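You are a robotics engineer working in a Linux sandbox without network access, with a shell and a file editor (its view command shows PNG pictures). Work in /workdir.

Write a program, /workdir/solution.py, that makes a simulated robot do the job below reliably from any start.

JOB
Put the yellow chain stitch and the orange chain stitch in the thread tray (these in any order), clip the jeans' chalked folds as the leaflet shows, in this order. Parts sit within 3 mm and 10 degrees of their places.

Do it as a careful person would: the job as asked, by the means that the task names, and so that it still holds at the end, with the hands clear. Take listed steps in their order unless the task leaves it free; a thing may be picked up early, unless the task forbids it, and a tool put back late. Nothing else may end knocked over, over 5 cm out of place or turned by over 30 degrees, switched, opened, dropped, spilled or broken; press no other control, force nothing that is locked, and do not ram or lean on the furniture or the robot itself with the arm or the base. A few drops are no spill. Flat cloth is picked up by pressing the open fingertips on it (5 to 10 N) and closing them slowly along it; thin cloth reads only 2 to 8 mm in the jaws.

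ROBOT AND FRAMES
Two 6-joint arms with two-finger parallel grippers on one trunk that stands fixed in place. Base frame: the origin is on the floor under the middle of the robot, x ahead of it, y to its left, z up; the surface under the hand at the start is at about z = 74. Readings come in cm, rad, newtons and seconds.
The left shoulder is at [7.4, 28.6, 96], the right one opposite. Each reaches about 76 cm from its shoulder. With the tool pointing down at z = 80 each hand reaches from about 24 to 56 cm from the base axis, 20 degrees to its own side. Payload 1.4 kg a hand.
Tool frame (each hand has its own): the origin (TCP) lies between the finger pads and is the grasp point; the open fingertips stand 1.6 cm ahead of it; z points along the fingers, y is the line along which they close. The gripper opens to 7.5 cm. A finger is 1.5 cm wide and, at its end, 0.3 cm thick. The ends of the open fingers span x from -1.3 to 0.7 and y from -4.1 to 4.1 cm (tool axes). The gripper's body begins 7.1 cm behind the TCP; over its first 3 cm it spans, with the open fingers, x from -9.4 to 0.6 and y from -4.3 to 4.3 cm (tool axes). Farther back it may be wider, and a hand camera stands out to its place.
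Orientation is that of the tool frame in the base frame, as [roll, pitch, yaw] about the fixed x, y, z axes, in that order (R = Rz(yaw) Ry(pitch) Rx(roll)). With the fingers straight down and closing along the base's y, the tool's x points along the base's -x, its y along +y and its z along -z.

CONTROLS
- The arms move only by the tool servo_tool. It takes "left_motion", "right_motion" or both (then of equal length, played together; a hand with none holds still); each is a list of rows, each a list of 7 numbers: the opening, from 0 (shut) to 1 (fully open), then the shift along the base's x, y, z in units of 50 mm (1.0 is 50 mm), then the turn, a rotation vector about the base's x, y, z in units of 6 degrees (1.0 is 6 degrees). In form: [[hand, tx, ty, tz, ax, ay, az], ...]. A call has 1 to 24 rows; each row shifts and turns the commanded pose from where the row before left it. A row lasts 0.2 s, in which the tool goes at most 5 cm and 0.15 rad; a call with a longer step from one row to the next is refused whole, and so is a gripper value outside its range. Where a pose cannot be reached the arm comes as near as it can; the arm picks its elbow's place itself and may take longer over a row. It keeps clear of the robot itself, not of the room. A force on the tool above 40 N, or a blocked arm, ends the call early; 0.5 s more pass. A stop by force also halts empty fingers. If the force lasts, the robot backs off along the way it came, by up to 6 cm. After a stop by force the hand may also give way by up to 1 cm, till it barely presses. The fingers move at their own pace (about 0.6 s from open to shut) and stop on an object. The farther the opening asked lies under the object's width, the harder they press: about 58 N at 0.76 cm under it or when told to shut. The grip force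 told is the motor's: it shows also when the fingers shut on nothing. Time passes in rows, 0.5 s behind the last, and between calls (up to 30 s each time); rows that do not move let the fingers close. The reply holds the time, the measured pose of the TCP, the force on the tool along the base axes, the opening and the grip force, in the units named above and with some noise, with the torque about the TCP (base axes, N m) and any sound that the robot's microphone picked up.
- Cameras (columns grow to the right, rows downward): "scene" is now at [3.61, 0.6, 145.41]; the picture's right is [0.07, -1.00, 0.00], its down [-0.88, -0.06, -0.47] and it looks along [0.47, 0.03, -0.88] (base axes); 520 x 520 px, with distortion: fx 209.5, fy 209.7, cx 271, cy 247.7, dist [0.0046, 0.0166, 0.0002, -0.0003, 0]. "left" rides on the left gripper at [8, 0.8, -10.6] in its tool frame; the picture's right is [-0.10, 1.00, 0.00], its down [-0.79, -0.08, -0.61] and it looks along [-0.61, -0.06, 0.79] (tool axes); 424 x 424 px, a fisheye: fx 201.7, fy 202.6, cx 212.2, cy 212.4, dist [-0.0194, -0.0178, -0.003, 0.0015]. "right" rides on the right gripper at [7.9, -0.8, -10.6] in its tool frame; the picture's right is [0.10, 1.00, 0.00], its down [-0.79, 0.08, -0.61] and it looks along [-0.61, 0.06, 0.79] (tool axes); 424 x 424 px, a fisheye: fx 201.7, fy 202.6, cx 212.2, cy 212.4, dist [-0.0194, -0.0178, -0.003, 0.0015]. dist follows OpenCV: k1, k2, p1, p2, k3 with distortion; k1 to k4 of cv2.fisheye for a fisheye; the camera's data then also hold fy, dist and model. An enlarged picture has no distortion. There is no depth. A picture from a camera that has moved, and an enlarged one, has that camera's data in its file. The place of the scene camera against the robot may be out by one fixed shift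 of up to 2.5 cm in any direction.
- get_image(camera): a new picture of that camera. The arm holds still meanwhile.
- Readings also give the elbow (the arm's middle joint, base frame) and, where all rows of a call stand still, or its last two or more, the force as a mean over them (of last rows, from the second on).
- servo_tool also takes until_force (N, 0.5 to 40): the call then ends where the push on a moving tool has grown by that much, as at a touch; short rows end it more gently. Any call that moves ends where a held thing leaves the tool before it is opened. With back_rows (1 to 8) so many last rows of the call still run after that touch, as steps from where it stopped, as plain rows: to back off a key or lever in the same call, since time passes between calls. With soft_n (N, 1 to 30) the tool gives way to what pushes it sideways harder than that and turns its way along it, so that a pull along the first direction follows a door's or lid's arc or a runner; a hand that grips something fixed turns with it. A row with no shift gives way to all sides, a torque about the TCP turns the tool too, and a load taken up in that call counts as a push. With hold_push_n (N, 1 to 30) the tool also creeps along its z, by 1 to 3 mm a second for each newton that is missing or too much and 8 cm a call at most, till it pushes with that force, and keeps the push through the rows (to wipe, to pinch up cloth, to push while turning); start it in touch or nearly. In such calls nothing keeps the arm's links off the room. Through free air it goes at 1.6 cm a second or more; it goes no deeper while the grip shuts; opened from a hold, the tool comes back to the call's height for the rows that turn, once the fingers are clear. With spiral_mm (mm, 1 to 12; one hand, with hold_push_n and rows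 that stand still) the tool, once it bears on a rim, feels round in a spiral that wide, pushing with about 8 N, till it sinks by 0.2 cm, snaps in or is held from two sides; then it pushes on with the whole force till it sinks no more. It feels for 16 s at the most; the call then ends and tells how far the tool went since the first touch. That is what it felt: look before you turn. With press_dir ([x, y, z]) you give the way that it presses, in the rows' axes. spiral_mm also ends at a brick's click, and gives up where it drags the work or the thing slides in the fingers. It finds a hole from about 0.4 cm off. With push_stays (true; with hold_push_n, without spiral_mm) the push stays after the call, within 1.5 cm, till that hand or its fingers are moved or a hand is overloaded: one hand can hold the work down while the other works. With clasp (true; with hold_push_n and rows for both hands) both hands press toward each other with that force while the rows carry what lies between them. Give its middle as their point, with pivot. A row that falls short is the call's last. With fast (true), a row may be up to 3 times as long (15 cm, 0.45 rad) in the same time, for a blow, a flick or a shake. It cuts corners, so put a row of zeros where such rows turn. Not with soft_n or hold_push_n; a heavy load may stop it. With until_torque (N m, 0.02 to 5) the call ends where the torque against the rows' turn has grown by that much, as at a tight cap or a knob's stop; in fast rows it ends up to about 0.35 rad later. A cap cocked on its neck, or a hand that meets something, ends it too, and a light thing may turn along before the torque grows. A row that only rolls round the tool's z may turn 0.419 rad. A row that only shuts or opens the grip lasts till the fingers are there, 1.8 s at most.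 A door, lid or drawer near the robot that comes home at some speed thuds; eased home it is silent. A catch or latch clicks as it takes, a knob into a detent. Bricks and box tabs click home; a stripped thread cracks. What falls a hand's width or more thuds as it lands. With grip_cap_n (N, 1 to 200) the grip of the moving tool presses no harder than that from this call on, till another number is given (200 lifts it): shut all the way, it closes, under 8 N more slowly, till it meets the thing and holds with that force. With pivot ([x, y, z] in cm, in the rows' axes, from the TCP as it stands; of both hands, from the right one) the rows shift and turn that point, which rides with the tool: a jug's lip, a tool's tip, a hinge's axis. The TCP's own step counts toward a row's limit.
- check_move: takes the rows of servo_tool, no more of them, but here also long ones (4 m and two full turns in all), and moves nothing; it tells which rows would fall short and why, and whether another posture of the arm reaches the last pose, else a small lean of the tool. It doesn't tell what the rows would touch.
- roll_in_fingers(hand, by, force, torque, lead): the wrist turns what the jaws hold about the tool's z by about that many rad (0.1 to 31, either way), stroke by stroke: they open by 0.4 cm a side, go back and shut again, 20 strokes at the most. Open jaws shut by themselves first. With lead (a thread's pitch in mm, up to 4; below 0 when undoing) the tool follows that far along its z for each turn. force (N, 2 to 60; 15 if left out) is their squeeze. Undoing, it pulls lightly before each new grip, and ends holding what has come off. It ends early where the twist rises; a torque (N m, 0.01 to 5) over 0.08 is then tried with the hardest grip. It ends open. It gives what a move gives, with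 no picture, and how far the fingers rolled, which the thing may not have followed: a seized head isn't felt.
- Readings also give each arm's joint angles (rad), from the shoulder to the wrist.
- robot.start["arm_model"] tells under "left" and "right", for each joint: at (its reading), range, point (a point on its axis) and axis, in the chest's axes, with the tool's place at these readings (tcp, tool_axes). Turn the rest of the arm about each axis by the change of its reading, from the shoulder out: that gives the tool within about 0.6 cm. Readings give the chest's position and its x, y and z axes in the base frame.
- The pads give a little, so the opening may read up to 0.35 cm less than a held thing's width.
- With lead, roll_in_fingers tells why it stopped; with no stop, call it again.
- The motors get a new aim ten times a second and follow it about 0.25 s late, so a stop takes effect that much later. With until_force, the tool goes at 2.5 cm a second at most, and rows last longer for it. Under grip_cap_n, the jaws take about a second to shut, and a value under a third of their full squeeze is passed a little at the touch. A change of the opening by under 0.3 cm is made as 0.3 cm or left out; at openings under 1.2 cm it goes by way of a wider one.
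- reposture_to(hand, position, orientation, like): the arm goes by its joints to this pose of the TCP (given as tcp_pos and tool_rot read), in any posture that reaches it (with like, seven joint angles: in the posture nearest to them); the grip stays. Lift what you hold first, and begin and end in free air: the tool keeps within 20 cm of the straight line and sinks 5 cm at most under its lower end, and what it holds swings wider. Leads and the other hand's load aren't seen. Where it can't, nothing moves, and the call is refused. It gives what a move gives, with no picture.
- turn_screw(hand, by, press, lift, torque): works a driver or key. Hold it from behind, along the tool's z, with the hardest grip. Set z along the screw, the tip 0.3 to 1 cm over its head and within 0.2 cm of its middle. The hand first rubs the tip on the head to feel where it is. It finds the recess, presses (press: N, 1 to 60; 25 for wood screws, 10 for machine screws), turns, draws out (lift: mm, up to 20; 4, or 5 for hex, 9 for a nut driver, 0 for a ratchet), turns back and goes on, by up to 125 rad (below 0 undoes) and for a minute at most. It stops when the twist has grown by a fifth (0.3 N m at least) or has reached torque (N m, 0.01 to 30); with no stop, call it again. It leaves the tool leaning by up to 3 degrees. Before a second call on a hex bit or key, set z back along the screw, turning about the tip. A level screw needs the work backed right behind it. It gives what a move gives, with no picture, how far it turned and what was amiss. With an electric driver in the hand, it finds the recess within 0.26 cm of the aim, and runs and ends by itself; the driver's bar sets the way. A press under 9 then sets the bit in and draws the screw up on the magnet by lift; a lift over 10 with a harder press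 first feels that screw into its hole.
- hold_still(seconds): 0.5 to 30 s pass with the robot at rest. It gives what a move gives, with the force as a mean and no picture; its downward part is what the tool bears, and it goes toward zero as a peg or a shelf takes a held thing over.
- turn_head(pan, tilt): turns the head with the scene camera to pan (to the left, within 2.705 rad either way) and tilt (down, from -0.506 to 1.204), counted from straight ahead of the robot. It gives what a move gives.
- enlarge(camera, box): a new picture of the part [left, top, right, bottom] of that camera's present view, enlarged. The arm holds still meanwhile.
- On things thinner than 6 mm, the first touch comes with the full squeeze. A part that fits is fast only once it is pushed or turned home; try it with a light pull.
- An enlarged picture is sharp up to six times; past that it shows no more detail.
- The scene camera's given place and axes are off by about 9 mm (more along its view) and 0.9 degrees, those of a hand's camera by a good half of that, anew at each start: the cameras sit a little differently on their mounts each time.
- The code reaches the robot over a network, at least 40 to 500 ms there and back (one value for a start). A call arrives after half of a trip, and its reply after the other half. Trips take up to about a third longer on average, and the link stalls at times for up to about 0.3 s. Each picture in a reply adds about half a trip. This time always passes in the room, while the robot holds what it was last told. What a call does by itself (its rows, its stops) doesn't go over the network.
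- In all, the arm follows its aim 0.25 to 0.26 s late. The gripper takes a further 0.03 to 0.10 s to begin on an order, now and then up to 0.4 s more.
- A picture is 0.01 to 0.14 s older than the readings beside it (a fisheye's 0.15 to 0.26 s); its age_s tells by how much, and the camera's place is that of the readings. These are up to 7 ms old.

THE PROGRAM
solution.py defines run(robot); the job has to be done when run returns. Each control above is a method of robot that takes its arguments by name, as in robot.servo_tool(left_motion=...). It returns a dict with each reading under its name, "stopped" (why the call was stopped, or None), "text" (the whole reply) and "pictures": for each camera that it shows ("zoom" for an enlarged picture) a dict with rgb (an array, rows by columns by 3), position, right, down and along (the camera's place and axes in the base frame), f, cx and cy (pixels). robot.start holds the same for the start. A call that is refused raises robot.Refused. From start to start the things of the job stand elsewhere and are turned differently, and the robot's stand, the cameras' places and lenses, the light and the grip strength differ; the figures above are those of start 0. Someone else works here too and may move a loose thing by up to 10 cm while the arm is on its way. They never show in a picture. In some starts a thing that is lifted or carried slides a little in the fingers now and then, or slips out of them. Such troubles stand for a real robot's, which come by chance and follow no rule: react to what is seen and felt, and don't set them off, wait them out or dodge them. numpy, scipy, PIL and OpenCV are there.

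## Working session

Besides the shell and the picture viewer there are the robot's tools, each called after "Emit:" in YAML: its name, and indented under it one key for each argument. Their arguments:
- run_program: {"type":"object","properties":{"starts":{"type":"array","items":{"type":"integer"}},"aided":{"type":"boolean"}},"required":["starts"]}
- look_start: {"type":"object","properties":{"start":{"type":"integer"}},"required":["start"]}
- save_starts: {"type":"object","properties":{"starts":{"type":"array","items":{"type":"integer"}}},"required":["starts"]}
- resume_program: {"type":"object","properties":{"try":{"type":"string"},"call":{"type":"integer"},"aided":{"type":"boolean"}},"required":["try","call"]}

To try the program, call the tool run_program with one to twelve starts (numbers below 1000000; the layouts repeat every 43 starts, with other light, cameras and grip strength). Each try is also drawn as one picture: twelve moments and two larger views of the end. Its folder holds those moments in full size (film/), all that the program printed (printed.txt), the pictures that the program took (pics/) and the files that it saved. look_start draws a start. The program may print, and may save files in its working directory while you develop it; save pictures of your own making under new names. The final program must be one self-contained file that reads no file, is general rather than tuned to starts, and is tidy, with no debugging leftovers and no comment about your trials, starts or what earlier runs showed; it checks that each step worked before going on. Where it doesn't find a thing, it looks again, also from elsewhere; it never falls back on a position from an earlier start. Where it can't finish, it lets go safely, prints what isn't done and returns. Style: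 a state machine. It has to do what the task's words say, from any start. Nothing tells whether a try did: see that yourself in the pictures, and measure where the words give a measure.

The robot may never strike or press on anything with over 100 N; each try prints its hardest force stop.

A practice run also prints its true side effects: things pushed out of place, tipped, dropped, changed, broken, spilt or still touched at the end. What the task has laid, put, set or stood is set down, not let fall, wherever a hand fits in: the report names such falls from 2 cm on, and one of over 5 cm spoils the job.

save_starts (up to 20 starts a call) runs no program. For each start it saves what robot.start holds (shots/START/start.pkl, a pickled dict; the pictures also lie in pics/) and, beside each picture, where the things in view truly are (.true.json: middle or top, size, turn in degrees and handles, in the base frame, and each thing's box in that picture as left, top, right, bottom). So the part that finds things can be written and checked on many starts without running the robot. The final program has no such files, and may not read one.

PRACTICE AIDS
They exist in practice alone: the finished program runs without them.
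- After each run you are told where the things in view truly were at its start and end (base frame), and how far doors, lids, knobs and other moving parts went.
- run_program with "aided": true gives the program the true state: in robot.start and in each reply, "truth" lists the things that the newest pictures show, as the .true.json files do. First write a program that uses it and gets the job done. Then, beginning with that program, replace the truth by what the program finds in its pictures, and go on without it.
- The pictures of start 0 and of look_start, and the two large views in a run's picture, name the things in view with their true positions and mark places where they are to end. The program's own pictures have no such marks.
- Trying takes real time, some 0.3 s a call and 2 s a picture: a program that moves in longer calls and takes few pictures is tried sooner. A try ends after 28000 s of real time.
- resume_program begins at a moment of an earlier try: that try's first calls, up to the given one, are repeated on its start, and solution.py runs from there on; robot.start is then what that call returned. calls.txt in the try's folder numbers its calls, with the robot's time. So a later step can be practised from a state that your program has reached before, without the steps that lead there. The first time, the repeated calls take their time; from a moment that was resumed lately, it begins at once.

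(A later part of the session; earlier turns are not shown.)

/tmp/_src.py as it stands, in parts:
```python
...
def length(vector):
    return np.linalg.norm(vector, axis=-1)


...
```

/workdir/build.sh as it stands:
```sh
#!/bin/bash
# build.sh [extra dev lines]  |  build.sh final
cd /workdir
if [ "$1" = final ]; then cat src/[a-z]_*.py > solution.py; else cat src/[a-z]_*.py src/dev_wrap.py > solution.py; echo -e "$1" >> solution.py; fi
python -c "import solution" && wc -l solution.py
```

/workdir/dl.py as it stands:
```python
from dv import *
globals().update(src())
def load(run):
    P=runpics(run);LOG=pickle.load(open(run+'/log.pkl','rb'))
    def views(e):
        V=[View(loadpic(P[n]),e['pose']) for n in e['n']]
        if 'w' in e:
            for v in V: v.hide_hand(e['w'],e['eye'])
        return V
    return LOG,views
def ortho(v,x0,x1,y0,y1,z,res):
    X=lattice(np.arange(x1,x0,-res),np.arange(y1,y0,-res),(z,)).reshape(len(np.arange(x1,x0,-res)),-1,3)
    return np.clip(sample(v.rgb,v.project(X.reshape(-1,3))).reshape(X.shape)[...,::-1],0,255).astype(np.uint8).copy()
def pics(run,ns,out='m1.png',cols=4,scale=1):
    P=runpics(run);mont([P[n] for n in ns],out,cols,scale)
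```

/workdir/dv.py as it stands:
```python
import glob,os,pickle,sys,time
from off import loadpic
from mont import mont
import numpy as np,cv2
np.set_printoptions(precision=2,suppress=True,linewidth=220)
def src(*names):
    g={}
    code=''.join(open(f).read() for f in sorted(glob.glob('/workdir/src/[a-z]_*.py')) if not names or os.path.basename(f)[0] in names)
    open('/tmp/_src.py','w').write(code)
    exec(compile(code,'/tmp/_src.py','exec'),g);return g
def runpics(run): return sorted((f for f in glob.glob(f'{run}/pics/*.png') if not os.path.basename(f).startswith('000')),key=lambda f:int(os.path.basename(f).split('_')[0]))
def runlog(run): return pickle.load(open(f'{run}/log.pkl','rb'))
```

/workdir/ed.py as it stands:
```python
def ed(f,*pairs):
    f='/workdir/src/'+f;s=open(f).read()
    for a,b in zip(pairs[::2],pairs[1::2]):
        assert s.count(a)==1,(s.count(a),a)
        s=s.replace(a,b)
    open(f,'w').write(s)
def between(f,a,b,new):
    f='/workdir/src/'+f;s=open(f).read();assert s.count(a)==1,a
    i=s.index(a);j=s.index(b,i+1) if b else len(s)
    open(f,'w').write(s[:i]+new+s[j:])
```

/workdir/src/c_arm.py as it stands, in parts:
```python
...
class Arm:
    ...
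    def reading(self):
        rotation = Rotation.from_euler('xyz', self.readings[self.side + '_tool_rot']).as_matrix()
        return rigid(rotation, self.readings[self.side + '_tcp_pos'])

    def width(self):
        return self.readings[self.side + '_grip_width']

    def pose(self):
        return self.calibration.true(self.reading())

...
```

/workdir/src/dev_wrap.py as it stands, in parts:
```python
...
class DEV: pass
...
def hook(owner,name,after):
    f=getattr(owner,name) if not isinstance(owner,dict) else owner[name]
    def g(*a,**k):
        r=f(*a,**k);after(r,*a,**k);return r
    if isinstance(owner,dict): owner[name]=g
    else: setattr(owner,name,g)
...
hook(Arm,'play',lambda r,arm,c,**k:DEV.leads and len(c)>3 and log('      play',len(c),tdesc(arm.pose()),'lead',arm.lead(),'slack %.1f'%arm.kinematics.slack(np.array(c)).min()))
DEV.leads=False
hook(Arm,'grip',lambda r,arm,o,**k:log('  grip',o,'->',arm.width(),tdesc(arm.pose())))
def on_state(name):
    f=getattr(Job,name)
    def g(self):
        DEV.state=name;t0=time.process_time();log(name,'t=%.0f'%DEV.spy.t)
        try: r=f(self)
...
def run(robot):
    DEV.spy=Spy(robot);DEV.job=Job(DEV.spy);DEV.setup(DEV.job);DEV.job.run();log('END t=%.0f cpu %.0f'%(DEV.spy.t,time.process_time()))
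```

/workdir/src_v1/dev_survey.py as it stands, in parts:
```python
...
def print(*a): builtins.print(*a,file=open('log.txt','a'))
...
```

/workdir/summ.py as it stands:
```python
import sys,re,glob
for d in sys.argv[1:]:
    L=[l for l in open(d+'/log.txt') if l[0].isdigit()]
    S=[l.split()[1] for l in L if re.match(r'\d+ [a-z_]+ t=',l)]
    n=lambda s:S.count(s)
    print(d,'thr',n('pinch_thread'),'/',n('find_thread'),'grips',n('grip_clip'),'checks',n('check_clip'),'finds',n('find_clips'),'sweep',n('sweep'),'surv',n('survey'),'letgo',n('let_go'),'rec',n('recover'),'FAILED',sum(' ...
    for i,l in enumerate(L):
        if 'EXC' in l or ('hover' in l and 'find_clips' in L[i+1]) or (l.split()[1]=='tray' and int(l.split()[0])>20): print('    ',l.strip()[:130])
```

Emit:
run_program:
  starts: [43,44,52,54,12,13,14,15,16,17]
  aided: true

```text
start 43: the program ran to its end; ended at 856 s after 615 calls; force stops 0; side effects: none; picture: runs/024_start43/film.png
truly, at the start (base frame, cm): yellow chain stitch middle [39.1, 11.1, 77.5]; tray top [40.5, 36.0, 75.3], turned 0.0 degrees; red fold clip middle [30.5, -19.0, 77.2], turned 0.0 degrees; red fold clip middle [35.5, -19.0, 77.2], turned 0.0 degrees; red fold clip middle [40.5, -19.0, 77.2], turned 0.0 degrees; red fold clip middle [45.5, -19.0, 77.2], turned 0.0 degrees; red fold clip middle [50.5, -19.0, 77.2], turned 0.0 degrees; green dart clip middle [36.1, -32.9, 74.6], turned 22.0 degrees; green dart clip middle [27.4, -29.3, 76.7], turned 57.0 degrees; green dart clip middle [37.9, -23.7, 76.7], turned -175.0 degrees; green dart clip middle [39.3, -34.8, 75.8], turned -157.0 degrees; jeans on the padded form middle [40.5, 4.5, 77.2], turned -90.0 degrees; unpicking board middle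 [40.5, 6.0, 75.0], turned -90.0 degrees; thread tray middle [40.5, 36.0, 76.0], turned 0.0 degrees
truly, at the end (base frame, cm): yellow chain stitch middle [41.1, 37.9, 75.4]; tray top [40.5, 36.0, 75.3], turned 0.0 degrees; orange chain stitch middle [39.9, 35.3, 75.4]; red fold clip middle [40.5, 18.0, 80.0], turned 89.0 degrees; red fold clip middle [40.5, 1.3, 80.0], turned 90.0 degrees; red fold clip middle [40.5, 5.3, 80.0], turned 90.0 degrees; red fold clip middle [40.5, 9.8, 80.0], turned 90.0 degrees; red fold clip middle [40.5, 13.9, 80.0], turned 90.0 degrees; green dart clip middle [32.8, 13.3, 79.5], turned 90.0 degrees; green dart clip middle [32.8, 18.2, 79.5], turned 90.0 degrees; green dart clip middle [48.3, 18.2, 79.5], turned -90.0 degrees; green dart clip middle [48.4, 13.3, 79.5], turned -90.0 degrees; thread tray middle [40.5, 36.0, 76.0], turned 0.0 degrees

start 44: the program ran to its end; ended at 747 s after 556 calls; force stops 0; side effects: none; picture: runs/024_start44/film.png
truly, at the start (base frame, cm): tray top [50.5, 21.0, 75.3], turned 0.0 degrees; red fold clip middle [40.5, -34.0, 77.2], turned 0.0 degrees; red fold clip middle [45.5, -34.0, 77.2], turned 0.0 degrees; red fold clip middle [50.5, -34.0, 77.2], turned 0.0 degrees; red fold clip middle [55.5, -34.0, 77.2], turned 0.0 degrees; red fold clip middle [60.5, -34.0, 77.2], turned 0.0 degrees; green dart clip middle [46.8, -48.7, 75.8], turned -22.0 degrees; green dart clip middle [52.9, -38.4, 76.7], turned 166.0 degrees; green dart clip middle [41.1, -50.4, 75.8], turned -2.0 degrees; green dart clip middle [59.8, -47.9, 74.6], turned -53.0 degrees; jeans on the padded form middle [50.5, -10.5, 77.2], turned -90.0 degrees; unpicking board middle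 [50.5, -9.0, 75.0], turned -90.0 degrees; thread tray middle [50.5, 21.0, 76.0], turned 0.0 degrees
truly, at the end (base frame, cm): yellow chain stitch middle [45.9, 19.6, 75.4]; tray top [50.5, 21.0, 75.3], turned 0.0 degrees; orange chain stitch middle [50.1, 20.7, 75.4]; red fold clip middle [50.5, -5.3, 80.0], turned 91.0 degrees; red fold clip middle [50.5, -1.1, 80.0], turned 90.0 degrees; red fold clip middle [50.5, 3.1, 80.0], turned 90.0 degrees; red fold clip middle [50.5, -9.6, 80.0], turned 90.0 degrees; red fold clip middle [50.5, -13.7, 80.0], turned 90.0 degrees; green dart clip middle [58.4, -1.6, 79.5], turned 90.0 degrees; green dart clip middle [42.7, 3.3, 79.5], turned -89.0 degrees; green dart clip middle [58.3, 3.3, 79.5], turned 90.0 degrees; green dart clip middle [42.8, -1.6, 79.5], turned -90.0 degrees; thread tray middle [50.5, 21.0, 76.0], turned 0.0 degrees

start 52: the program ran to its end; ended at 1129 s after 661 calls; force stops 0; side effects: none; picture: runs/024_start52/film.png
truly, at the start (base frame, cm): tray top [50.5, 36.0, 75.3], turned 0.0 degrees; red fold clip middle [40.5, -19.0, 77.2], turned 0.0 degrees; red fold clip middle [45.5, -19.0, 77.2], turned 0.0 degrees; red fold clip middle [50.5, -19.0, 77.2], turned 0.0 degrees; red fold clip middle [55.5, -19.0, 77.2], turned 0.0 degrees; red fold clip middle [60.5, -19.0, 77.2], turned 0.0 degrees; green dart clip middle [57.2, -22.6, 76.7], turned -87.0 degrees; green dart clip middle [63.6, -32.3, 75.8], turned 90.0 degrees; green dart clip middle [37.8, -30.0, 76.7], turned 174.0 degrees; green dart clip middle [56.3, -40.3, 75.8], turned -18.0 degrees; jeans on the padded form middle [50.5, 4.5, 77.2], turned -90.0 degrees; unpicking board middle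 [50.5, 6.0, 75.0], turned -90.0 degrees
truly, at the end (base frame, cm): yellow chain stitch middle [50.0, 36.0, 75.4]; tray top [50.5, 36.0, 75.3], turned 0.0 degrees; orange chain stitch middle [49.4, 37.1, 75.4]; red fold clip middle [50.5, 13.8, 80.0], turned -90.0 degrees; red fold clip middle [50.6, 18.0, 80.0], turned 90.0 degrees; red fold clip middle [50.5, 9.6, 80.0], turned 90.0 degrees; red fold clip middle [50.5, 5.5, 80.0], turned 90.0 degrees; red fold clip middle [50.5, 1.2, 80.0], turned 90.0 degrees; green dart clip middle [42.7, 18.3, 79.5], turned -90.0 degrees; green dart clip middle [42.8, 13.4, 79.5], turned 92.0 degrees; green dart clip middle [58.4, 18.3, 79.5], turned -90.0 degrees; green dart clip middle [58.4, 13.3, 79.5], turned 90.0 degrees; thread tray middle [50.5, 36.0, 76.0], turned 0.0 degrees

start 54: the program ran to its end; ended at 737 s after 507 calls; force stops 0; side effects: none; picture: runs/024_start54/film.png
truly, at the start (base frame, cm): yellow chain stitch middle [44.1, 11.1, 77.5]; tray top [45.5, 36.0, 75.3], turned 0.0 degrees; red fold clip middle [35.5, -19.0, 77.2], turned 0.0 degrees; red fold clip middle [40.5, -19.0, 77.2], turned 0.0 degrees; red fold clip middle [45.5, -19.0, 77.2], turned 0.0 degrees; red fold clip middle [50.5, -19.0, 77.2], turned 0.0 degrees; red fold clip middle [55.5, -19.0, 77.2], turned 0.0 degrees; green dart clip middle [33.0, -22.2, 76.7], turned 159.0 degrees; green dart clip middle [55.2, -22.6, 76.7], turned 54.0 degrees; green dart clip middle [32.6, -29.6, 76.7], turned -145.0 degrees; green dart clip middle [30.1, -25.0, 76.7], turned 69.0 degrees; jeans on the padded form middle [45.5, 4.5, 77.2], turned -90.0 degrees; unpicking board middle [45.5, 6.0, 75.0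], turned -90.0 degrees; thread tray middle [45.5, 36.0, 76.0], turned 0.0 degrees
truly, at the end (base frame, cm): yellow chain stitch middle [43.5, 34.2, 75.4]; tray top [45.5, 36.0, 75.3], turned 0.0 degrees; orange chain stitch middle [45.7, 36.7, 75.4]; red fold clip middle [45.5, 18.0, 80.0], turned -90.0 degrees; red fold clip middle [45.5, 13.9, 80.0], turned 90.0 degrees; red fold clip middle [45.5, 5.5, 80.0], turned 90.0 degrees; red fold clip middle [45.5, 9.6, 80.0], turned 90.0 degrees; red fold clip middle [45.5, 1.3, 80.0], turned 90.0 degrees; green dart clip middle [53.3, 18.3, 79.5], turned 90.0 degrees; green dart clip middle [37.7, 18.1, 79.5], turned 90.0 degrees; green dart clip middle [37.7, 13.5, 79.5], turned -90.0 degrees; green dart clip middle [53.3, 13.4, 79.5], turned 90.0 degrees; thread tray middle [45.5, 36.0, 76.0], turned 0.0 degrees

start 12: the program ran to its end; ended at 1286 s after 959 calls; force stops 0; side effects: none; picture: runs/024_start12/film.png
truly, at the start (base frame, cm): tray top [50.5, 41.0, 75.3], turned 0.0 degrees; red fold clip middle [40.5, -14.0, 77.2], turned 0.0 degrees; red fold clip middle [45.5, -14.0, 77.2], turned 0.0 degrees; red fold clip middle [50.5, -14.0, 77.2], turned 0.0 degrees; red fold clip middle [55.5, -14.0, 77.2], turned 0.0 degrees; red fold clip middle [60.5, -14.0, 77.2], turned 0.0 degrees; green dart clip middle [47.0, -17.0, 76.7], turned 53.0 degrees; green dart clip middle [43.6, -31.9, 75.8], turned 52.0 degrees; green dart clip middle [36.8, -23.5, 76.7], turned -34.0 degrees; green dart clip middle [40.8, -18.0, 76.7], turned 29.0 degrees; jeans on the padded form middle [50.5, 9.5, 77.2], turned -90.0 degrees; unpicking board middle [50.5, 11.0, 75.0],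 turned -90.0 degrees
truly, at the end (base frame, cm): yellow chain stitch middle [50.8, 43.6, 75.4]; tray top [50.5, 41.0, 75.3], turned 0.0 degrees; orange chain stitch middle [49.0, 42.6, 75.4]; red fold clip middle [49.9, 23.1, 80.0], turned -88.0 degrees; red fold clip middle [50.0, 18.8, 80.0], turned 92.0 degrees; red fold clip middle [50.1, 14.6, 80.0], turned 92.0 degrees; red fold clip middle [50.2, 10.3, 80.0], turned -89.0 degrees; red fold clip middle [50.3, 6.3, 80.0], turned 92.0 degrees; green dart clip middle [47.0, -17.0, 76.7], turned 53.0 degrees; green dart clip middle [43.6, -31.9, 75.8], turned 52.0 degrees; green dart clip middle [36.8, -23.5, 76.7], turned -33.0 degrees; green dart clip middle [58.5, 23.3, 79.5], turned 89.0 degrees; thread tray middle [50.5, 41.0, 76.0], turned 0.0 degrees
Stopping: could not clip mark 6
Not done: no green clip sits right at the mark at x = 7.8, y = 12.2 cm.
Not done: no green clip sits right at the mark at x = 7.8, y = 7.3 cm.
Not done: no green clip sits right at the mark at x = -7.8, y = 12.2 cm.
Not done: no green clip sits right at the mark at x = -7.8, y = 7.3 cm.

start 13: the program ran to its end; ended at 917 s after 658 calls; force stops 0; side effects: none; picture: runs/024_start13/film.png
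truly, at the start (base frame, cm): tray top [50.5, 31.0, 75.3], turned 0.0 degrees; red fold clip middle [40.5, -24.0, 77.2], turned 0.0 degrees; red fold clip middle [45.5, -24.0, 77.2], turned 0.0 degrees; red fold clip middle [50.5, -24.0, 77.2], turned 0.0 degrees; red fold clip middle [55.5, -24.0, 77.2], turned 0.0 degrees; red fold clip middle [60.5, -24.0, 77.2], turned 0.0 degrees; green dart clip middle [37.0, -29.9, 76.7], turned -32.0 degrees; green dart clip middle [40.2, -35.7, 76.7], turned -90.0 degrees; green dart clip middle [43.4, -41.7, 75.8], turned -135.0 degrees; green dart clip middle [47.5, -40.5, 75.8], turned 111.0 degrees; jeans on the padded form middle [50.5, -0.5, 77.2], turned -90.0 degrees; unpicking board middle [50.5, 1.0, 75.0], turned -90.0 degrees; thread tray middle [50.5, 31.0, 76.0], turned 0.0 degrees
truly, at the end (base frame, cm): yellow chain stitch middle [52.7, 33.9, 75.4]; tray top [50.5, 31.0, 75.3], turned 0.0 degrees; orange chain stitch middle [50.8, 31.6, 75.4]; red fold clip middle [50.5, 0.5, 80.0], turned 90.0 degrees; red fold clip middle [50.5, 13.1, 80.0], turned 90.0 degrees; red fold clip middle [50.5, 9.0, 80.0], turned -90.0 degrees; red fold clip middle [50.5, 4.7, 80.0], turned 90.0 degrees; red fold clip middle [50.5, -3.7, 80.0], turned 90.0 degrees; green dart clip middle [42.7, 8.3, 79.5], turned 90.0 degrees; green dart clip middle [42.7, 13.1, 79.5], turned 90.0 degrees; green dart clip middle [58.3, 13.2, 79.5], turned -90.0 degrees; green dart clip middle [58.4, 8.4, 79.5], turned -90.0 degrees; thread tray middle [50.5, 31.0, 76.0], turned 0.0 degrees

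start 14: the program ran to its end; ended at 992 s after 641 calls; force stops 0; side effects: none; picture: runs/024_start14/film.png
truly, at the start (base frame, cm): tray top [50.5, 31.0, 75.3], turned 0.0 degrees; red fold clip middle [40.5, -24.0, 77.2], turned 0.0 degrees; red fold clip middle [45.5, -24.0, 77.2], turned 0.0 degrees; red fold clip middle [50.5, -24.0, 77.2], turned 0.0 degrees; red fold clip middle [55.5, -24.0, 77.2], turned 0.0 degrees; red fold clip middle [60.5, -24.0, 77.2], turned 0.0 degrees; green dart clip middle [52.2, -41.5, 75.8], turned -54.0 degrees; green dart clip middle [37.8, -33.0, 76.7], turned -103.0 degrees; green dart clip middle [57.8, -41.5, 75.8], turned -143.0 degrees; jeans on the padded form middle [50.5, -0.5, 77.2], turned -90.0 degrees; unpicking board middle [50.5, 1.0, 75.0], turned -90.0 degrees; thread tray middle [50.5, 31.0, 76.0], turned 0.0 degrees
truly, at the end (base frame, cm): yellow chain stitch middle [49.7, 30.8, 75.4]; tray top [50.5, 31.0, 75.3], turned 0.0 degrees; orange chain stitch middle [49.9, 33.0, 75.4]; red fold clip middle [50.5, 8.8, 80.0], turned -90.0 degrees; red fold clip middle [50.5, 13.1, 80.0], turned -90.0 degrees; red fold clip middle [50.5, 4.7, 80.0], turned 89.0 degrees; red fold clip middle [50.5, 0.5, 80.0], turned 90.0 degrees; red fold clip middle [50.5, -3.7, 80.0], turned 90.0 degrees; green dart clip middle [42.7, 8.4, 79.5], turned -90.0 degrees; green dart clip middle [58.4, 8.4, 79.5], turned 90.0 degrees; green dart clip middle [58.4, 13.3, 79.5], turned -90.0 degrees; green dart clip middle [42.7, 13.2, 79.5], turned -90.0 degrees; thread tray middle [50.5, 31.0, 76.0], turned 0.0 degrees

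start 15: the program ran to its end; ended at 868 s after 552 calls; force stops 0; side effects: none; picture: runs/024_start15/film.png
truly, at the start (base frame, cm): tray top [45.5, 26.0, 75.3], turned 0.0 degrees; red fold clip middle [35.5, -29.0, 77.2], turned 0.0 degrees; red fold clip middle [40.5, -29.0, 77.2], turned 0.0 degrees; red fold clip middle [45.5, -29.0, 77.2], turned 0.0 degrees; red fold clip middle [50.5, -29.0, 77.2], turned 0.0 degrees; red fold clip middle [55.5, -29.0, 77.2], turned 0.0 degrees; green dart clip middle [56.2, -39.9, 76.7], turned 51.0 degrees; green dart clip middle [34.9, -46.0, 75.8], turned 179.0 degrees; green dart clip middle [53.3, -40.9, 76.7], turned -79.0 degrees; green dart clip middle [40.3, -46.1, 75.8], turned 38.0 degrees; jeans on the padded form middle [45.5, -5.5, 77.2], turned -90.0 degrees; unpicking board middle [45.5, -4.0, 75.0], turned -90.0 degrees; thread tray middle [45.5, 26.0, 76.0], turned 0.0 degrees
truly, at the end (base frame, cm): yellow chain stitch middle [47.2, 26.9, 75.4]; tray top [45.5, 26.0, 75.3], turned 0.0 degrees; orange chain stitch middle [44.2, 25.1, 75.4]; red fold clip middle [45.5, -8.8, 80.0], turned 90.0 degrees; red fold clip middle [45.5, -0.3, 80.0], turned 90.0 degrees; red fold clip middle [45.5, 7.9, 80.0], turned 90.0 degrees; red fold clip middle [45.5, 3.9, 80.0], turned 90.0 degrees; red fold clip middle [45.5, -4.5, 80.0], turned 91.0 degrees; green dart clip middle [37.7, 3.4, 79.5], turned 91.0 degrees; green dart clip middle [37.7, 8.3, 79.5], turned -90.0 degrees; green dart clip middle [53.3, 3.4, 79.5], turned -90.0 degrees; green dart clip middle [53.3, 8.2, 79.5], turned 89.0 degrees; thread tray middle [45.5, 26.0, 76.0], turned 0.0 degrees

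start 16: the program ran to its end; ended at 841 s after 593 calls; force stops 0; side effects: none; picture: runs/024_start16/film.png
truly, at the start (base frame, cm): tray top [45.5, 41.0, 75.3], turned 0.0 degrees; red fold clip middle [35.5, -14.0, 77.2], turned 0.0 degrees; red fold clip middle [40.5, -14.0, 77.2], turned 0.0 degrees; red fold clip middle [45.5, -14.0, 77.2], turned 0.0 degrees; red fold clip middle [50.5, -14.0, 77.2], turned 0.0 degrees; red fold clip middle [55.5, -14.0, 77.2], turned 0.0 degrees; green dart clip middle [36.6, -28.0, 74.6], turned 115.0 degrees; green dart clip middle [37.3, -20.0, 76.7], turned -70.0 degrees; green dart clip middle [56.0, -24.6, 76.7], turned 142.0 degrees; green dart clip middle [32.4, -18.0, 76.7], turned 10.0 degrees; jeans on the padded form middle [45.5, 9.5, 77.2], turned -90.0 degrees; unpicking board middle [45.5, 11.0, 75.0], turned -90.0 degrees; thread tray middle [45.5, 41.0, 76.0], turned 0.0 degrees
truly, at the end (base frame, cm): yellow chain stitch middle [45.1, 41.9, 75.4]; tray top [45.5, 41.0, 75.3], turned 0.0 degrees; orange chain stitch middle [45.4, 43.0, 75.4]; red fold clip middle [45.5, 23.1, 80.0], turned -90.0 degrees; red fold clip middle [45.5, 18.8, 80.0], turned -90.0 degrees; red fold clip middle [45.5, 10.5, 80.0], turned 90.0 degrees; red fold clip middle [45.5, 14.6, 80.0], turned 90.0 degrees; red fold clip middle [45.5, 6.3, 80.0], turned 90.0 degrees; green dart clip middle [37.8, 18.4, 79.5], turned 90.0 degrees; green dart clip middle [53.3, 18.4, 79.5], turned -90.0 degrees; green dart clip middle [37.7, 23.3, 79.5], turned -90.0 degrees; green dart clip middle [53.3, 23.3, 79.5], turned 91.0 degrees; thread tray middle [45.5, 41.0, 76.0], turned 0.0 degrees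; jeans on the padded form middle [45.5, 9.5, 77.2], turned -90.0 degrees; unpicking board middle [45.5, 11.0, 75.0], turned -90.0 degrees

start 17: the program ran to its end; ended at 668 s after 503 calls; force stops 0; side effects: none; picture: runs/024_start17/film.png
truly, at the start (base frame, cm): yellow chain stitch middle [34.1, -3.9, 77.5]; tray top [35.5, 21.0, 75.3], turned 0.0 degrees; red fold clip middle [25.5, -34.0, 77.2], turned 0.0 degrees; red fold clip middle [30.5, -34.0, 77.2], turned 0.0 degrees; red fold clip middle [35.5, -34.0, 77.2], turned 0.0 degrees; red fold clip middle [40.5, -34.0, 77.2], turned 0.0 degrees; red fold clip middle [45.5, -34.0, 77.2], turned 0.0 degrees; green dart clip middle [46.8, -47.3, 75.8], turned 110.0 degrees; green dart clip middle [38.5, -53.0, 75.8], turned -173.0 degrees; green dart clip middle [22.9, -45.9, 76.7], turned -57.0 degrees; green dart clip middle [19.8, -41.1, 76.7], turned 53.0 degrees; jeans on the padded form middle [35.5, -10.5, 77.2], turned -90.0 degrees; unpicking board middle [35.5, -9.0, 75.0], turned -90.0 degrees; thread tray middle [35.5, 21.0, 76.0], turned 0.0 degrees; taking-in leaflet middle [67.6, -2.1, 87.3], turned -101.0 degrees
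truly, at the end (base frame, cm): yellow chain stitch middle [35.1, 21.8, 75.4]; tray top [35.5, 21.0, 75.3], turned 0.0 degrees; orange chain stitch middle [34.6, 19.5, 75.4]; red fold clip middle [35.5, -13.8, 80.0], turned 90.0 degrees; red fold clip middle [35.5, -9.7, 80.0], turned 90.0 degrees; red fold clip middle [35.5, -5.3, 80.0], turned 90.0 degrees; red fold clip middle [35.5, -1.1, 80.0], turned 90.0 degrees; red fold clip middle [35.5, 3.1, 80.0], turned 90.0 degrees; green dart clip middle [43.3, 3.2, 79.5], turned -89.0 degrees; green dart clip middle [43.3, -1.7, 79.5], turned -90.0 degrees; green dart clip middle [27.7, 3.1, 79.5], turned 90.0 degrees; green dart clip middle [27.7, -1.6, 79.5], turned 90.0 degrees; thread tray middle [35.5, 21.0, 76.0], turned 0.0 degrees; small blue jeans middle [59.9, 43.4, 77.0], its own corners (two of the hem, then the upper outer ends) [[59.2, 44.5, 74.2], [51.6, 43.7, 74.6], [49.6, 38.0, 75.6], [59.3, 49.3, 80.1]], the middle of its top edge [60.2, 42.1, 77.6], 22% lying open; jeans on the padded form middle [35.5, -10.5, 77.2], turned -90.0 degrees; unpicking board middle [35.5, -9.0, 75.0], turned -90.0 degrees
```

```bash
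cd /workdir && python summ.py runs/024_start*; grep -E "CHECK|grasp" runs/024_start12/log.txt | cut -c1-130 | sed -n '3,50p'
```

```text
runs/024_start12 thr 2 / 5 grips 20 checks 20 finds 1 sweep 0 surv 1 letgo 0 rec 2 FAILED 4 trays 2 959 END t=1285 cpu 107
     105   tray [ 0.81 29.67 -0.48]
     517   EXC Blocked('the hand stayed behind')
     520   EXC Blocked('the hand stayed behind')
     959   EXC Stuck('could not clip mark 6')
runs/024_start13 thr 2 / 5 grips 14 checks 14 finds 1 sweep 0 surv 1 letgo 0 rec 0 FAILED 0 trays 2 658 END t=916 cpu 109
     91   tray [ 1.17 29.79 -0.99]
runs/024_start14 thr 2 / 5 grips 14 checks 14 finds 1 sweep 0 surv 1 letgo 0 rec 0 FAILED 0 trays 1 641 END t=989 cpu 128
runs/024_start15 thr 2 / 5 grips 11 checks 11 finds 1 sweep 0 surv 1 letgo 0 rec 0 FAILED 1 trays 1 552 END t=865 cpu 73
runs/024_start16 thr 2 / 5 grips 12 checks 12 finds 1 sweep 0 surv 1 letgo 0 rec 0 FAILED 2 trays 1 593 END t=839 cpu 75
runs/024_start17 thr 2 / 5 grips 10 checks 10 finds 1 sweep 0 surv 1 letgo 0 rec 0 FAILED 3 trays 1 503 END t=667 cpu 59
runs/024_start43 thr 2 / 5 grips 13 checks 13 finds 1 sweep 0 surv 1 letgo 0 rec 0 FAILED 2 trays 1 615 END t=854 cpu 70
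runs/024_start44 thr 2 / 5 grips 11 checks 11 finds 1 sweep 0 surv 1 letgo 0 rec 0 FAILED 1 trays 1 556 END t=745 cpu 76
runs/024_start52 thr 2 / 5 grips 14 checks 14 finds 1 sweep 0 surv 1 letgo 0 rec 0 FAILED 0 trays 1 661 END t=1125 cpu 134
runs/024_start54 thr 2 / 5 grips 10 checks 10 finds 1 sweep 0 surv 1 letgo 0 rec 0 FAILED 1 trays 1 507 END t=735 cpu 55
144   grasp left [-10.47 -25.    79.35] h5 t30 w 1.1 cost 3.6 cpu 0.5
184   CHECK red [ 0.03 12.05 79.94] S-88/2 m0.94 placed 1 TRUE [ 0. 12. 80.] yaw -90 tilt 0
184   grasp left [ -5.07 -24.4   79.3 ] h-85 t36 w 1.5 cost 4.8 cpu 0.4
225   CHECK red [ 0.03  7.97 80.  ] S90/1 m0.93 placed 1 TRUE [ 0.  8. 80.] yaw 90 tilt 0
225   grasp left [ 0.07  8.09 82.24] h-90 t12 w 1.1 cost 2.3 cpu 0.1
261   CHECK red [ 0.06  7.68 79.96] S94/1 m0.96 placed 2 TRUE [ 0.1  7.7 80. ] yaw 90 tilt 0
261   grasp right [ -0.3  -24.96  79.43] h4 t18 w 1.1 cost 4.3 cpu 13.6
295   CHECK red [-10.94 -12.87  79.95] S90/1 m0.97 placed 2 TRUE [-11.  -12.9  80. ] yaw 90 tilt 1
295   grasp left [-10.94 -12.66  82.18] h-90 t17 w 1.1 cost 2.3 cpu 0.1
331   CHECK red [ 0.09  3.55 79.96] S92/1 m0.97 placed 3 TRUE [ 0.1  3.5 80. ] yaw 90 tilt 0
331   grasp right [  4.96 -25.52  79.3 ] h87 t36 w 1.5 cost 5.9 cpu 0.2
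371   CHECK red [ 0.05 -0.48 79.98] S-88/1 m0.94 placed 3 TRUE [ 0.  -0.5 80. ] yaw -90 tilt 0
371   grasp left [ 0.06 -0.24 82.2 ] h-88 t18 w 1.1 cost 2.5 cpu 0.1
405   CHECK red [ 0.05 -0.73 79.97] S-88/0 m0.98 placed 4 TRUE [ 0.  -0.8 80. ] yaw -90 tilt 0
405   grasp right [  9.39 -24.94  79.3 ] h-2 t36 w 1.1 cost 4.2 cpu 0.1
442   CHECK red [ 0.05 -4.73 79.97] S91/0 m0.96 placed 5 TRUE [ 0.1 -4.7 80. ] yaw 90 tilt 0
442   grasp left [ -9.97 -28.55  78.35] h-61 t30 w 1.3 cost 4.2 cpu 0.2
478   CHECK green [ 8.16 12.39 79.64] S89/11 m0.70 placed 5 TRUE [ 8.1 12.4 79.5] yaw 93 tilt 0
478   grasp left [ 7.6  12.36 81.29] h-2 t29 w 1.3 cost 3.7 cpu 0.1
551   CHECK green [ 7.93 12.22 79.85] S92/14 m0.78 placed 5 TRUE [ 7.9 12.3 79.5] yaw 90 tilt 0
551   grasp left [ 7.3  12.12 81.47] h1 t31 w 1.3 cost 3.7 cpu 0.1
592   CHECK green [ 7.91 12.32 79.75] S91/13 m0.76 placed 5 TRUE [ 7.9 12.4 79.5] yaw 91 tilt 0
592   grasp left [ 7.29 12.26 81.38] h-0 t31 w 1.3 cost 3.7 cpu 0.1
635   CHECK green [ 7.99 12.24 79.68] S90/12 m0.75 placed 5 TRUE [ 7.9 12.2 79.5] yaw 91 tilt 0
635   grasp left [ 7.38 12.2  81.32] h-1 t30 w 1.3 cost 3.7 cpu 0.1
674   CHECK green [ 7.91 12.2  79.8 ] S90/15 m0.78 placed 5 TRUE [ 8.  12.3 79.5] yaw 89 tilt 0
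674   grasp left [ 7.25 12.14 81.41] h-1 t32 w 1.3 cost 3.8 cpu 0.1
717   CHECK green [ 8.02 12.35 79.71] S90/14 m0.79 placed 5 TRUE [ 8.  12.4 79.5] yaw 90 tilt 0
717   grasp left [ 7.38 12.29 81.33] h-1 t31 w 1.3 cost 3.7 cpu 0.1
758   CHECK green [ 8.   12.32 79.72] S90/14 m0.80 placed 5 TRUE [ 7.9 12.3 79.5] yaw 89 tilt 0
758   grasp left [ 7.35 12.26 81.33] h-1 t32 w 1.3 cost 3.7 cpu 0.1
802   CHECK green [ 8.   12.32 79.66] S90/13 m0.77 placed 5 TRUE [ 7.9 12.3 79.5] yaw 91 tilt 0
802   grasp left [ 7.37 12.27 81.29] h-1 t31 w 1.3 cost 3.7 cpu 0.1
842   CHECK green [ 8.   12.25 79.74] S90/13 m0.80 placed 5 TRUE [ 7.9 12.3 79.5] yaw 89 tilt 0
842   grasp left [ 7.37 12.19 81.37] h-1 t31 w 1.3 cost 3.7 cpu 0.1
883   CHECK green [ 7.87 12.15 79.9 ] S91/14 m0.78 placed 5 TRUE [ 7.9 12.2 79.5] yaw 91 tilt 0
883   grasp left [ 7.23 12.08 81.52] h-0 t32 w 1.3 cost 3.7 cpu 0.1
921   CHECK green [ 7.95 12.24 79.87] S90/12 m0.80 placed 5 TRUE [ 8.  12.3 79.5] yaw 90 tilt 0
921   grasp left [ 7.35 12.18 81.51] h-1 t30 w 1.3 cost 3.6 cpu 0.1
959   CHECK green [ 7.99 12.29 79.75] S91/13 m0.80 placed 5 TRUE [ 8.  12.3 79.5] yaw 89 tilt 0
```

```bash
cd /workdir && awk '$1>=442 && $1<=555' runs/024_start12/log.txt | grep -E "^[0-9]+ " | cut -c1-190; python - <<'E'
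from dl import *
LOG=runlog('runs/024_start12');last=None
for e in LOG:
    for t in e['truth']:
        if 'jeans on' in t['name'] or 'board' in t['name'] or t['name']=='thread tray':
            k=(t['name'],tuple(t['centre']),t['yaw'])
            if k not in (last or []): print(e['call'],k);last=(last or [])+[k]
E
```

```text
442   overview [165, 166, 167]
442   CHECK red [ 0.05 -4.73 79.97] S91/0 m0.96 placed 5 TRUE [ 0.1 -4.7 80. ] yaw 90 tilt 0
442 choose_clip t=670
442   grasp left [ -9.97 -28.55  78.35] h-61 t30 w 1.3 cost 4.2 cpu 0.2
442 reach_clip t=670
447   look left pics [168, 169] OK pred [-0.    0.09  0.01  0.09 -0.23  0.12] tries 1
447   hover green [ -9.68 -28.91  76.7 ] S29/0 m0.93 TRUE [ -9.7 -29.   76.7] yaw 29 tilt 0
447 grip_clip t=682
450   grip 0 -> 1.25 [-10.   -28.57  78.11] h-62 t30
450 carry_clip t=688
452   goal green [ 7.8 12.2 79.5] S90/0 m1.00
452 feed_clip t=696
455   look left pics [170, 171] OK pred [-0.06 -0.11  0.04 -0.02 -0.01 -0.18] tries 1
456   held [0.27 0.   1.37] change [ 0.01 -0.    0.09  0.02  1.92  0.01] green [ 7.59 11.96 81.1 ] S89/2 m0.99 TRUE [ 7.7 12.  81. ] yaw 89 tilt 0
461 set_clip t=703
464   look left pics [173, 174] OK pred [ 0.06  0.09  0.04  0.04 -0.05  0.17] tries 1
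465   held [-0.1   0.    1.31] change [ 0.26  0.    0.26  0.01 -2.75  0.02] green [ 8.57 12.21 80.25] S90/6 m0.55 TRUE [ 8.5 12.2 80. ] yaw 90 tilt 5
469 release_clip t=710
470   grip 2.7 -> 2.76 [ 4.69 12.46 80.8 ] h0 t27
471 check_clip t=713
474   look left pics [176, 177] OK pred [-0.02 -0.01 -0.04 -0.08  0.01 -0.03] tries 1
478   overview [178, 179, 180]
478   CHECK green [ 8.16 12.39 79.64] S89/11 m0.70 placed 5 TRUE [ 8.1 12.4 79.5] yaw 93 tilt 0
478 choose_clip t=719
478   grasp left [ 7.6  12.36 81.29] h-2 t29 w 1.3 cost 3.7 cpu 0.1
478 reach_clip t=719
482   look left pics [181, 182] OK pred [ 0.09 -0.06  0.32  0.06  0.6   0.36] tries 3
482   hover green [ 8.23 12.34 79.64] S91/11 m0.83 TRUE [ 8.1 12.4 79.5] yaw 93 tilt 0
482 grip_clip t=727
487   grip 0 -> 1.25 [ 7.65 12.39 81.44] h-2 t29
487 carry_clip t=735
488   goal green [ 7.8 12.2 79.5] S90/0 m1.00
488 feed_clip t=738
492   look left pics [183, 184] OK pred [-0.04 -0.07 -0.05  0.05 -0.01 -0.24] tries 1
493   held [0.48 0.   1.65] change [-0.11 -0.    0.15  0.05  5.4   0.04] green [ 7.72 12.01 81.43] S89/5 m0.93 TRUE [ 7.9 12.1 81.2] yaw 88 tilt 10
501 set_clip t=750
504   look left pics [186, 187] OK pred [-0.02  0.01 -0.01 -0.01 -0.15  0.08] tries 1
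505   held [ 0.3  -0.    1.49] change [ 0.09  0.    0.22  0.   -2.05  0.01] green [ 8.07 12.21 80.36] S90/3 m0.83 TRUE [ 8.2 12.3 80. ] yaw 89 tilt 5
517   EXC Blocked('the hand stayed behind')
517 recover t=764
518 carry_clip t=766
520   EXC Blocked('the hand stayed behind')
520 recover t=769
521 carry_clip t=771
522   goal green [ 7.8 12.2 79.5] S90/0 m1.00
522 feed_clip t=773
525   look left pics [189, 190] OK pred [ 0.01  0.07 -0.01 -0.06 -0.01  0.02] tries 1
526   held [0.45 0.   1.52] change [-0.12  0.   -0.09  0.01  4.62  0.01] green [ 7.62 12.2  81.33] S90/5 m0.96 TRUE [ 7.9 12.3 81. ] yaw 89 tilt 6
533 set_clip t=783
536   look left pics [192, 193] OK pred [-0.    0.06 -0.01 -0.06 -0.06 -0.03] tries 1
537   held [0.02 0.   1.26] change [ 0.27  0.    0.42  0.01 -2.27  0.  ] green [ 7.97 12.24 80.41] S90/2 m0.73 TRUE [ 8.  12.3 79.7] yaw 90 tilt 2
542 release_clip t=790
543   grip 2.7 -> 2.73 [ 7.01 12.19 80.97] h0 t27
544 check_clip t=794
547   look left pics [195, 196] OK pred [ 0.17 -0.35  0.3   0.41  0.88  0.57] tries 3
551   overview [197, 198, 199]
551   CHECK green [ 7.93 12.22 79.85] S92/14 m0.78 placed 5 TRUE [ 7.9 12.3 79.5] yaw 90 tilt 0
551 choose_clip t=801
551   grasp left [ 7.3  12.12 81.47] h1 t31 w 1.3 cost 3.7 cpu 0.1
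551 reach_clip t=801
555   look left pics [200, 201] OK pred [ 0.    0.04  0.05  0.03 -0.08  0.  ] tries 1
555   hover green [ 7.96 12.14 79.85] S89/14 m0.71 TRUE [ 7.9 12.3 79.5] yaw 90 tilt 0
555 grip_clip t=809
8 ('thread tray', (50.5, 41.0, 76.0), 0.0)
14 ('jeans on the padded form', (50.5, 9.5, 77.2), -90.0)
14 ('unpicking board', (50.5, 11.0, 75.0), -90.0)
474 ('jeans on the padded form', (50.3, 9.5, 77.2), -89.0)
525 ('jeans on the padded form', (50.2, 9.5, 77.2), -89.0)
798 ('jeans on the padded form', (50.2, 9.5, 77.2), -88.0)
```

```bash
cd /workdir && python - <<'E'
from dl import *
import re
for run in sorted(glob.glob('runs/02[2-4]_start*')):
    LOG=runlog(run);s=int(run.split('start')[1])%43
    first={}
    pos=[]
    for e in LOG:
        if e['state'] in('survey','find_thread','reach_thread','lift_thread','find_clips','inspect_clips') and e['call']<150:
            for t in e['truth']:
                if 'clip' in t['name']:
                    p=np.array(t['centre'])
                    if not any(length(p-q)<.3 for q in pos): pos.append(p)
    print(run[5:],len(pos),end='; ')
E
grep -n "def on_shift" -A3 src/dev_wrap.py
```

```text
022_start1 9; 022_start2 9; 022_start3 9; 022_start6 9; 023_start3 9; 023_start43 9; 023_start44 9; 023_start45 9; 023_start47 9; 023_start48 9; 023_start49 9; 023_start50 9; 023_start51 9; 023_start52 9; 023_start53 9; 023_start54 9; 024_start12 9; 024_start13 9; 024_start14 9; 024_start15 9; 024_start16 9; 024_start17 9; 024_start43 9; 024_start44 9; 024_start52 9; 024_start54 9; 70:def on_shift(r,arm,step,*a):
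71-    if DEV.verbose: log('    shift',step,'->',arm.pose()[:3,3],'lead',arm.lead(),'F',arm.readings[arm.side+'_ft_force'],'w',arm.width())
72-hook(Arm,'shift',on_shift)
73-hook(Arm,'play',lambda r,arm,c,**k:DEV.leads and len(c)>3 and log('      play',len(c),tdesc(arm.pose()),'lead',arm.lead(),'slack %.1f'%arm.kinematics.slack(np.array(c)).min()))
```

```bash
cd /workdir && python - <<'E'
from ed import *
ed('dev_wrap.py',"DEV.leads=False\n","""DEV.leads=False
MOVES=[]
def on_move(r,arm,c=None,**k):
    MOVES.append(dict(call=DEV.spy.calls,side=arm.side,state=DEV.state,n=len(c) if hasattr(c,'__len__') else 0,tail=np.array(c[-6:]) if hasattr(c,'__len__') else None,command=arm.command,read=arm.reading(),true=arm.pose(),q=arm.readings[arm.side+'_joint angles'],F=arm.readings[arm.side+'_ft_force'],w=arm.width()))
hook(Arm,'play',on_move);hook(Arm,'rest',on_move)
""","DEV.job.run();","DEV.job.run();pickle.dump(MOVES,open('moves.pkl','wb'));")
E
cat > /tmp/x.py <<'E'
DEV.stop=lambda j,n:j.tries['get the threads into the tray']>14 or DEV.spy.calls>520
DEV.verbose=True
E
./build.sh "$(cat /tmp/x.py)"
```

```text
1804 solution.py
```

Emit:
run_program:
  starts: [12,17]
  aided: true

```text
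start 12: the program ran to its end; ended at 811 s after 527 calls; force stops 0; side effects: none; picture: runs/025_start12/film.png
truly, at the start (base frame, cm): tray top [50.5, 41.0, 75.3], turned 0.0 degrees; red fold clip middle [40.5, -14.0, 77.2], turned 0.0 degrees; red fold clip middle [45.5, -14.0, 77.2], turned 0.0 degrees; red fold clip middle [50.5, -14.0, 77.2], turned 0.0 degrees; red fold clip middle [55.5, -14.0, 77.2], turned 0.0 degrees; red fold clip middle [60.5, -14.0, 77.2], turned 0.0 degrees; green dart clip middle [47.0, -17.0, 76.7], turned 53.0 degrees; green dart clip middle [43.6, -31.9, 75.8], turned 52.0 degrees; green dart clip middle [36.8, -23.5, 76.7], turned -34.0 degrees; green dart clip middle [40.8, -18.0, 76.7], turned 29.0 degrees; jeans on the padded form middle [50.5, 9.5, 77.2], turned -90.0 degrees; unpicking board middle [50.5, 11.0, 75.0], turned -90.0 degrees
truly, at the end (base frame, cm): yellow chain stitch middle [51.1, 43.4, 75.4]; tray top [50.5, 41.0, 75.3], turned 0.0 degrees; orange chain stitch middle [51.4, 43.3, 75.4]; red fold clip middle [50.5, 23.1, 80.0], turned -90.0 degrees; red fold clip middle [50.5, 18.9, 80.0], turned 90.0 degrees; red fold clip middle [50.6, 14.6, 80.0], turned 90.0 degrees; red fold clip middle [50.5, 10.5, 80.0], turned -90.0 degrees; red fold clip middle [50.5, 6.3, 80.0], turned 90.0 degrees; green dart clip middle [58.4, 18.3, 79.5], turned 90.0 degrees; green dart clip middle [42.8, 18.5, 79.5], turned 90.0 degrees; green dart clip middle [42.8, 23.2, 79.5], turned -90.0 degrees; green dart clip middle [58.3, 23.3, 79.5], turned 90.0 degrees; thread tray middle [50.5, 41.0, 76.0], turned 0.0 degrees
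Not done: no green clip sits right at the mark at x = -7.8, y = 7.3 cm.

start 17: the program ran to its end; ended at 662 s after 500 calls; force stops 0; side effects: none; picture: runs/025_start17/film.png
truly, at the start (base frame, cm): yellow chain stitch middle [34.1, -3.9, 77.5]; tray top [35.5, 21.0, 75.3], turned 0.0 degrees; red fold clip middle [25.5, -34.0, 77.2], turned 0.0 degrees; red fold clip middle [30.5, -34.0, 77.2], turned 0.0 degrees; red fold clip middle [35.5, -34.0, 77.2], turned 0.0 degrees; red fold clip middle [40.5, -34.0, 77.2], turned 0.0 degrees; red fold clip middle [45.5, -34.0, 77.2], turned 0.0 degrees; green dart clip middle [46.8, -47.3, 75.8], turned 110.0 degrees; green dart clip middle [38.5, -53.0, 75.8], turned -173.0 degrees; green dart clip middle [22.9, -45.9, 76.7], turned -57.0 degrees; green dart clip middle [19.8, -41.1, 76.7], turned 53.0 degrees; jeans on the padded form middle [35.5, -10.5, 77.2], turned -90.0 degrees; unpicking board middle [35.5, -9.0, 75.0], turned -90.0 degrees; thread tray middle [35.5, 21.0, 76.0], turned 0.0 degrees; taking-in leaflet middle [67.6, -2.1, 87.3], turned -101.0 degrees
truly, at the end (base frame, cm): yellow chain stitch middle [32.5, 21.7, 75.4]; tray top [35.5, 21.0, 75.3], turned 0.0 degrees; orange chain stitch middle [35.0, 22.6, 75.4]; red fold clip middle [35.5, -13.7, 80.0], turned 90.0 degrees; red fold clip middle [35.5, -9.5, 80.0], turned 90.0 degrees; red fold clip middle [35.5, -5.3, 80.0], turned 90.0 degrees; red fold clip middle [35.5, -1.0, 80.0], turned 90.0 degrees; red fold clip middle [35.5, 3.1, 80.0], turned 90.0 degrees; green dart clip middle [43.3, 3.2, 79.5], turned -90.0 degrees; green dart clip middle [43.3, -1.6, 79.5], turned -89.0 degrees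; green dart clip middle [27.7, 3.1, 79.5], turned 90.0 degrees; green dart clip middle [27.7, -1.7, 79.5], turned 91.0 degrees; thread tray middle [35.5, 21.0, 76.0], turned 0.0 degrees; small blue jeans middle [59.9, 43.4, 77.0], its own corners (two of the hem, then the upper outer ends) [[59.2, 44.5, 74.2], [51.6, 43.7, 74.6], [49.6, 38.0, 75.6], [59.3, 49.3, 80.1]], the middle of its top edge [60.2, 42.1, 77.6], 22% lying open; jeans on the padded form middle [35.5, -10.5, 77.2], turned -90.0 degrees; unpicking board middle [35.5, -9.0, 75.0], turned -90.0 degrees
```

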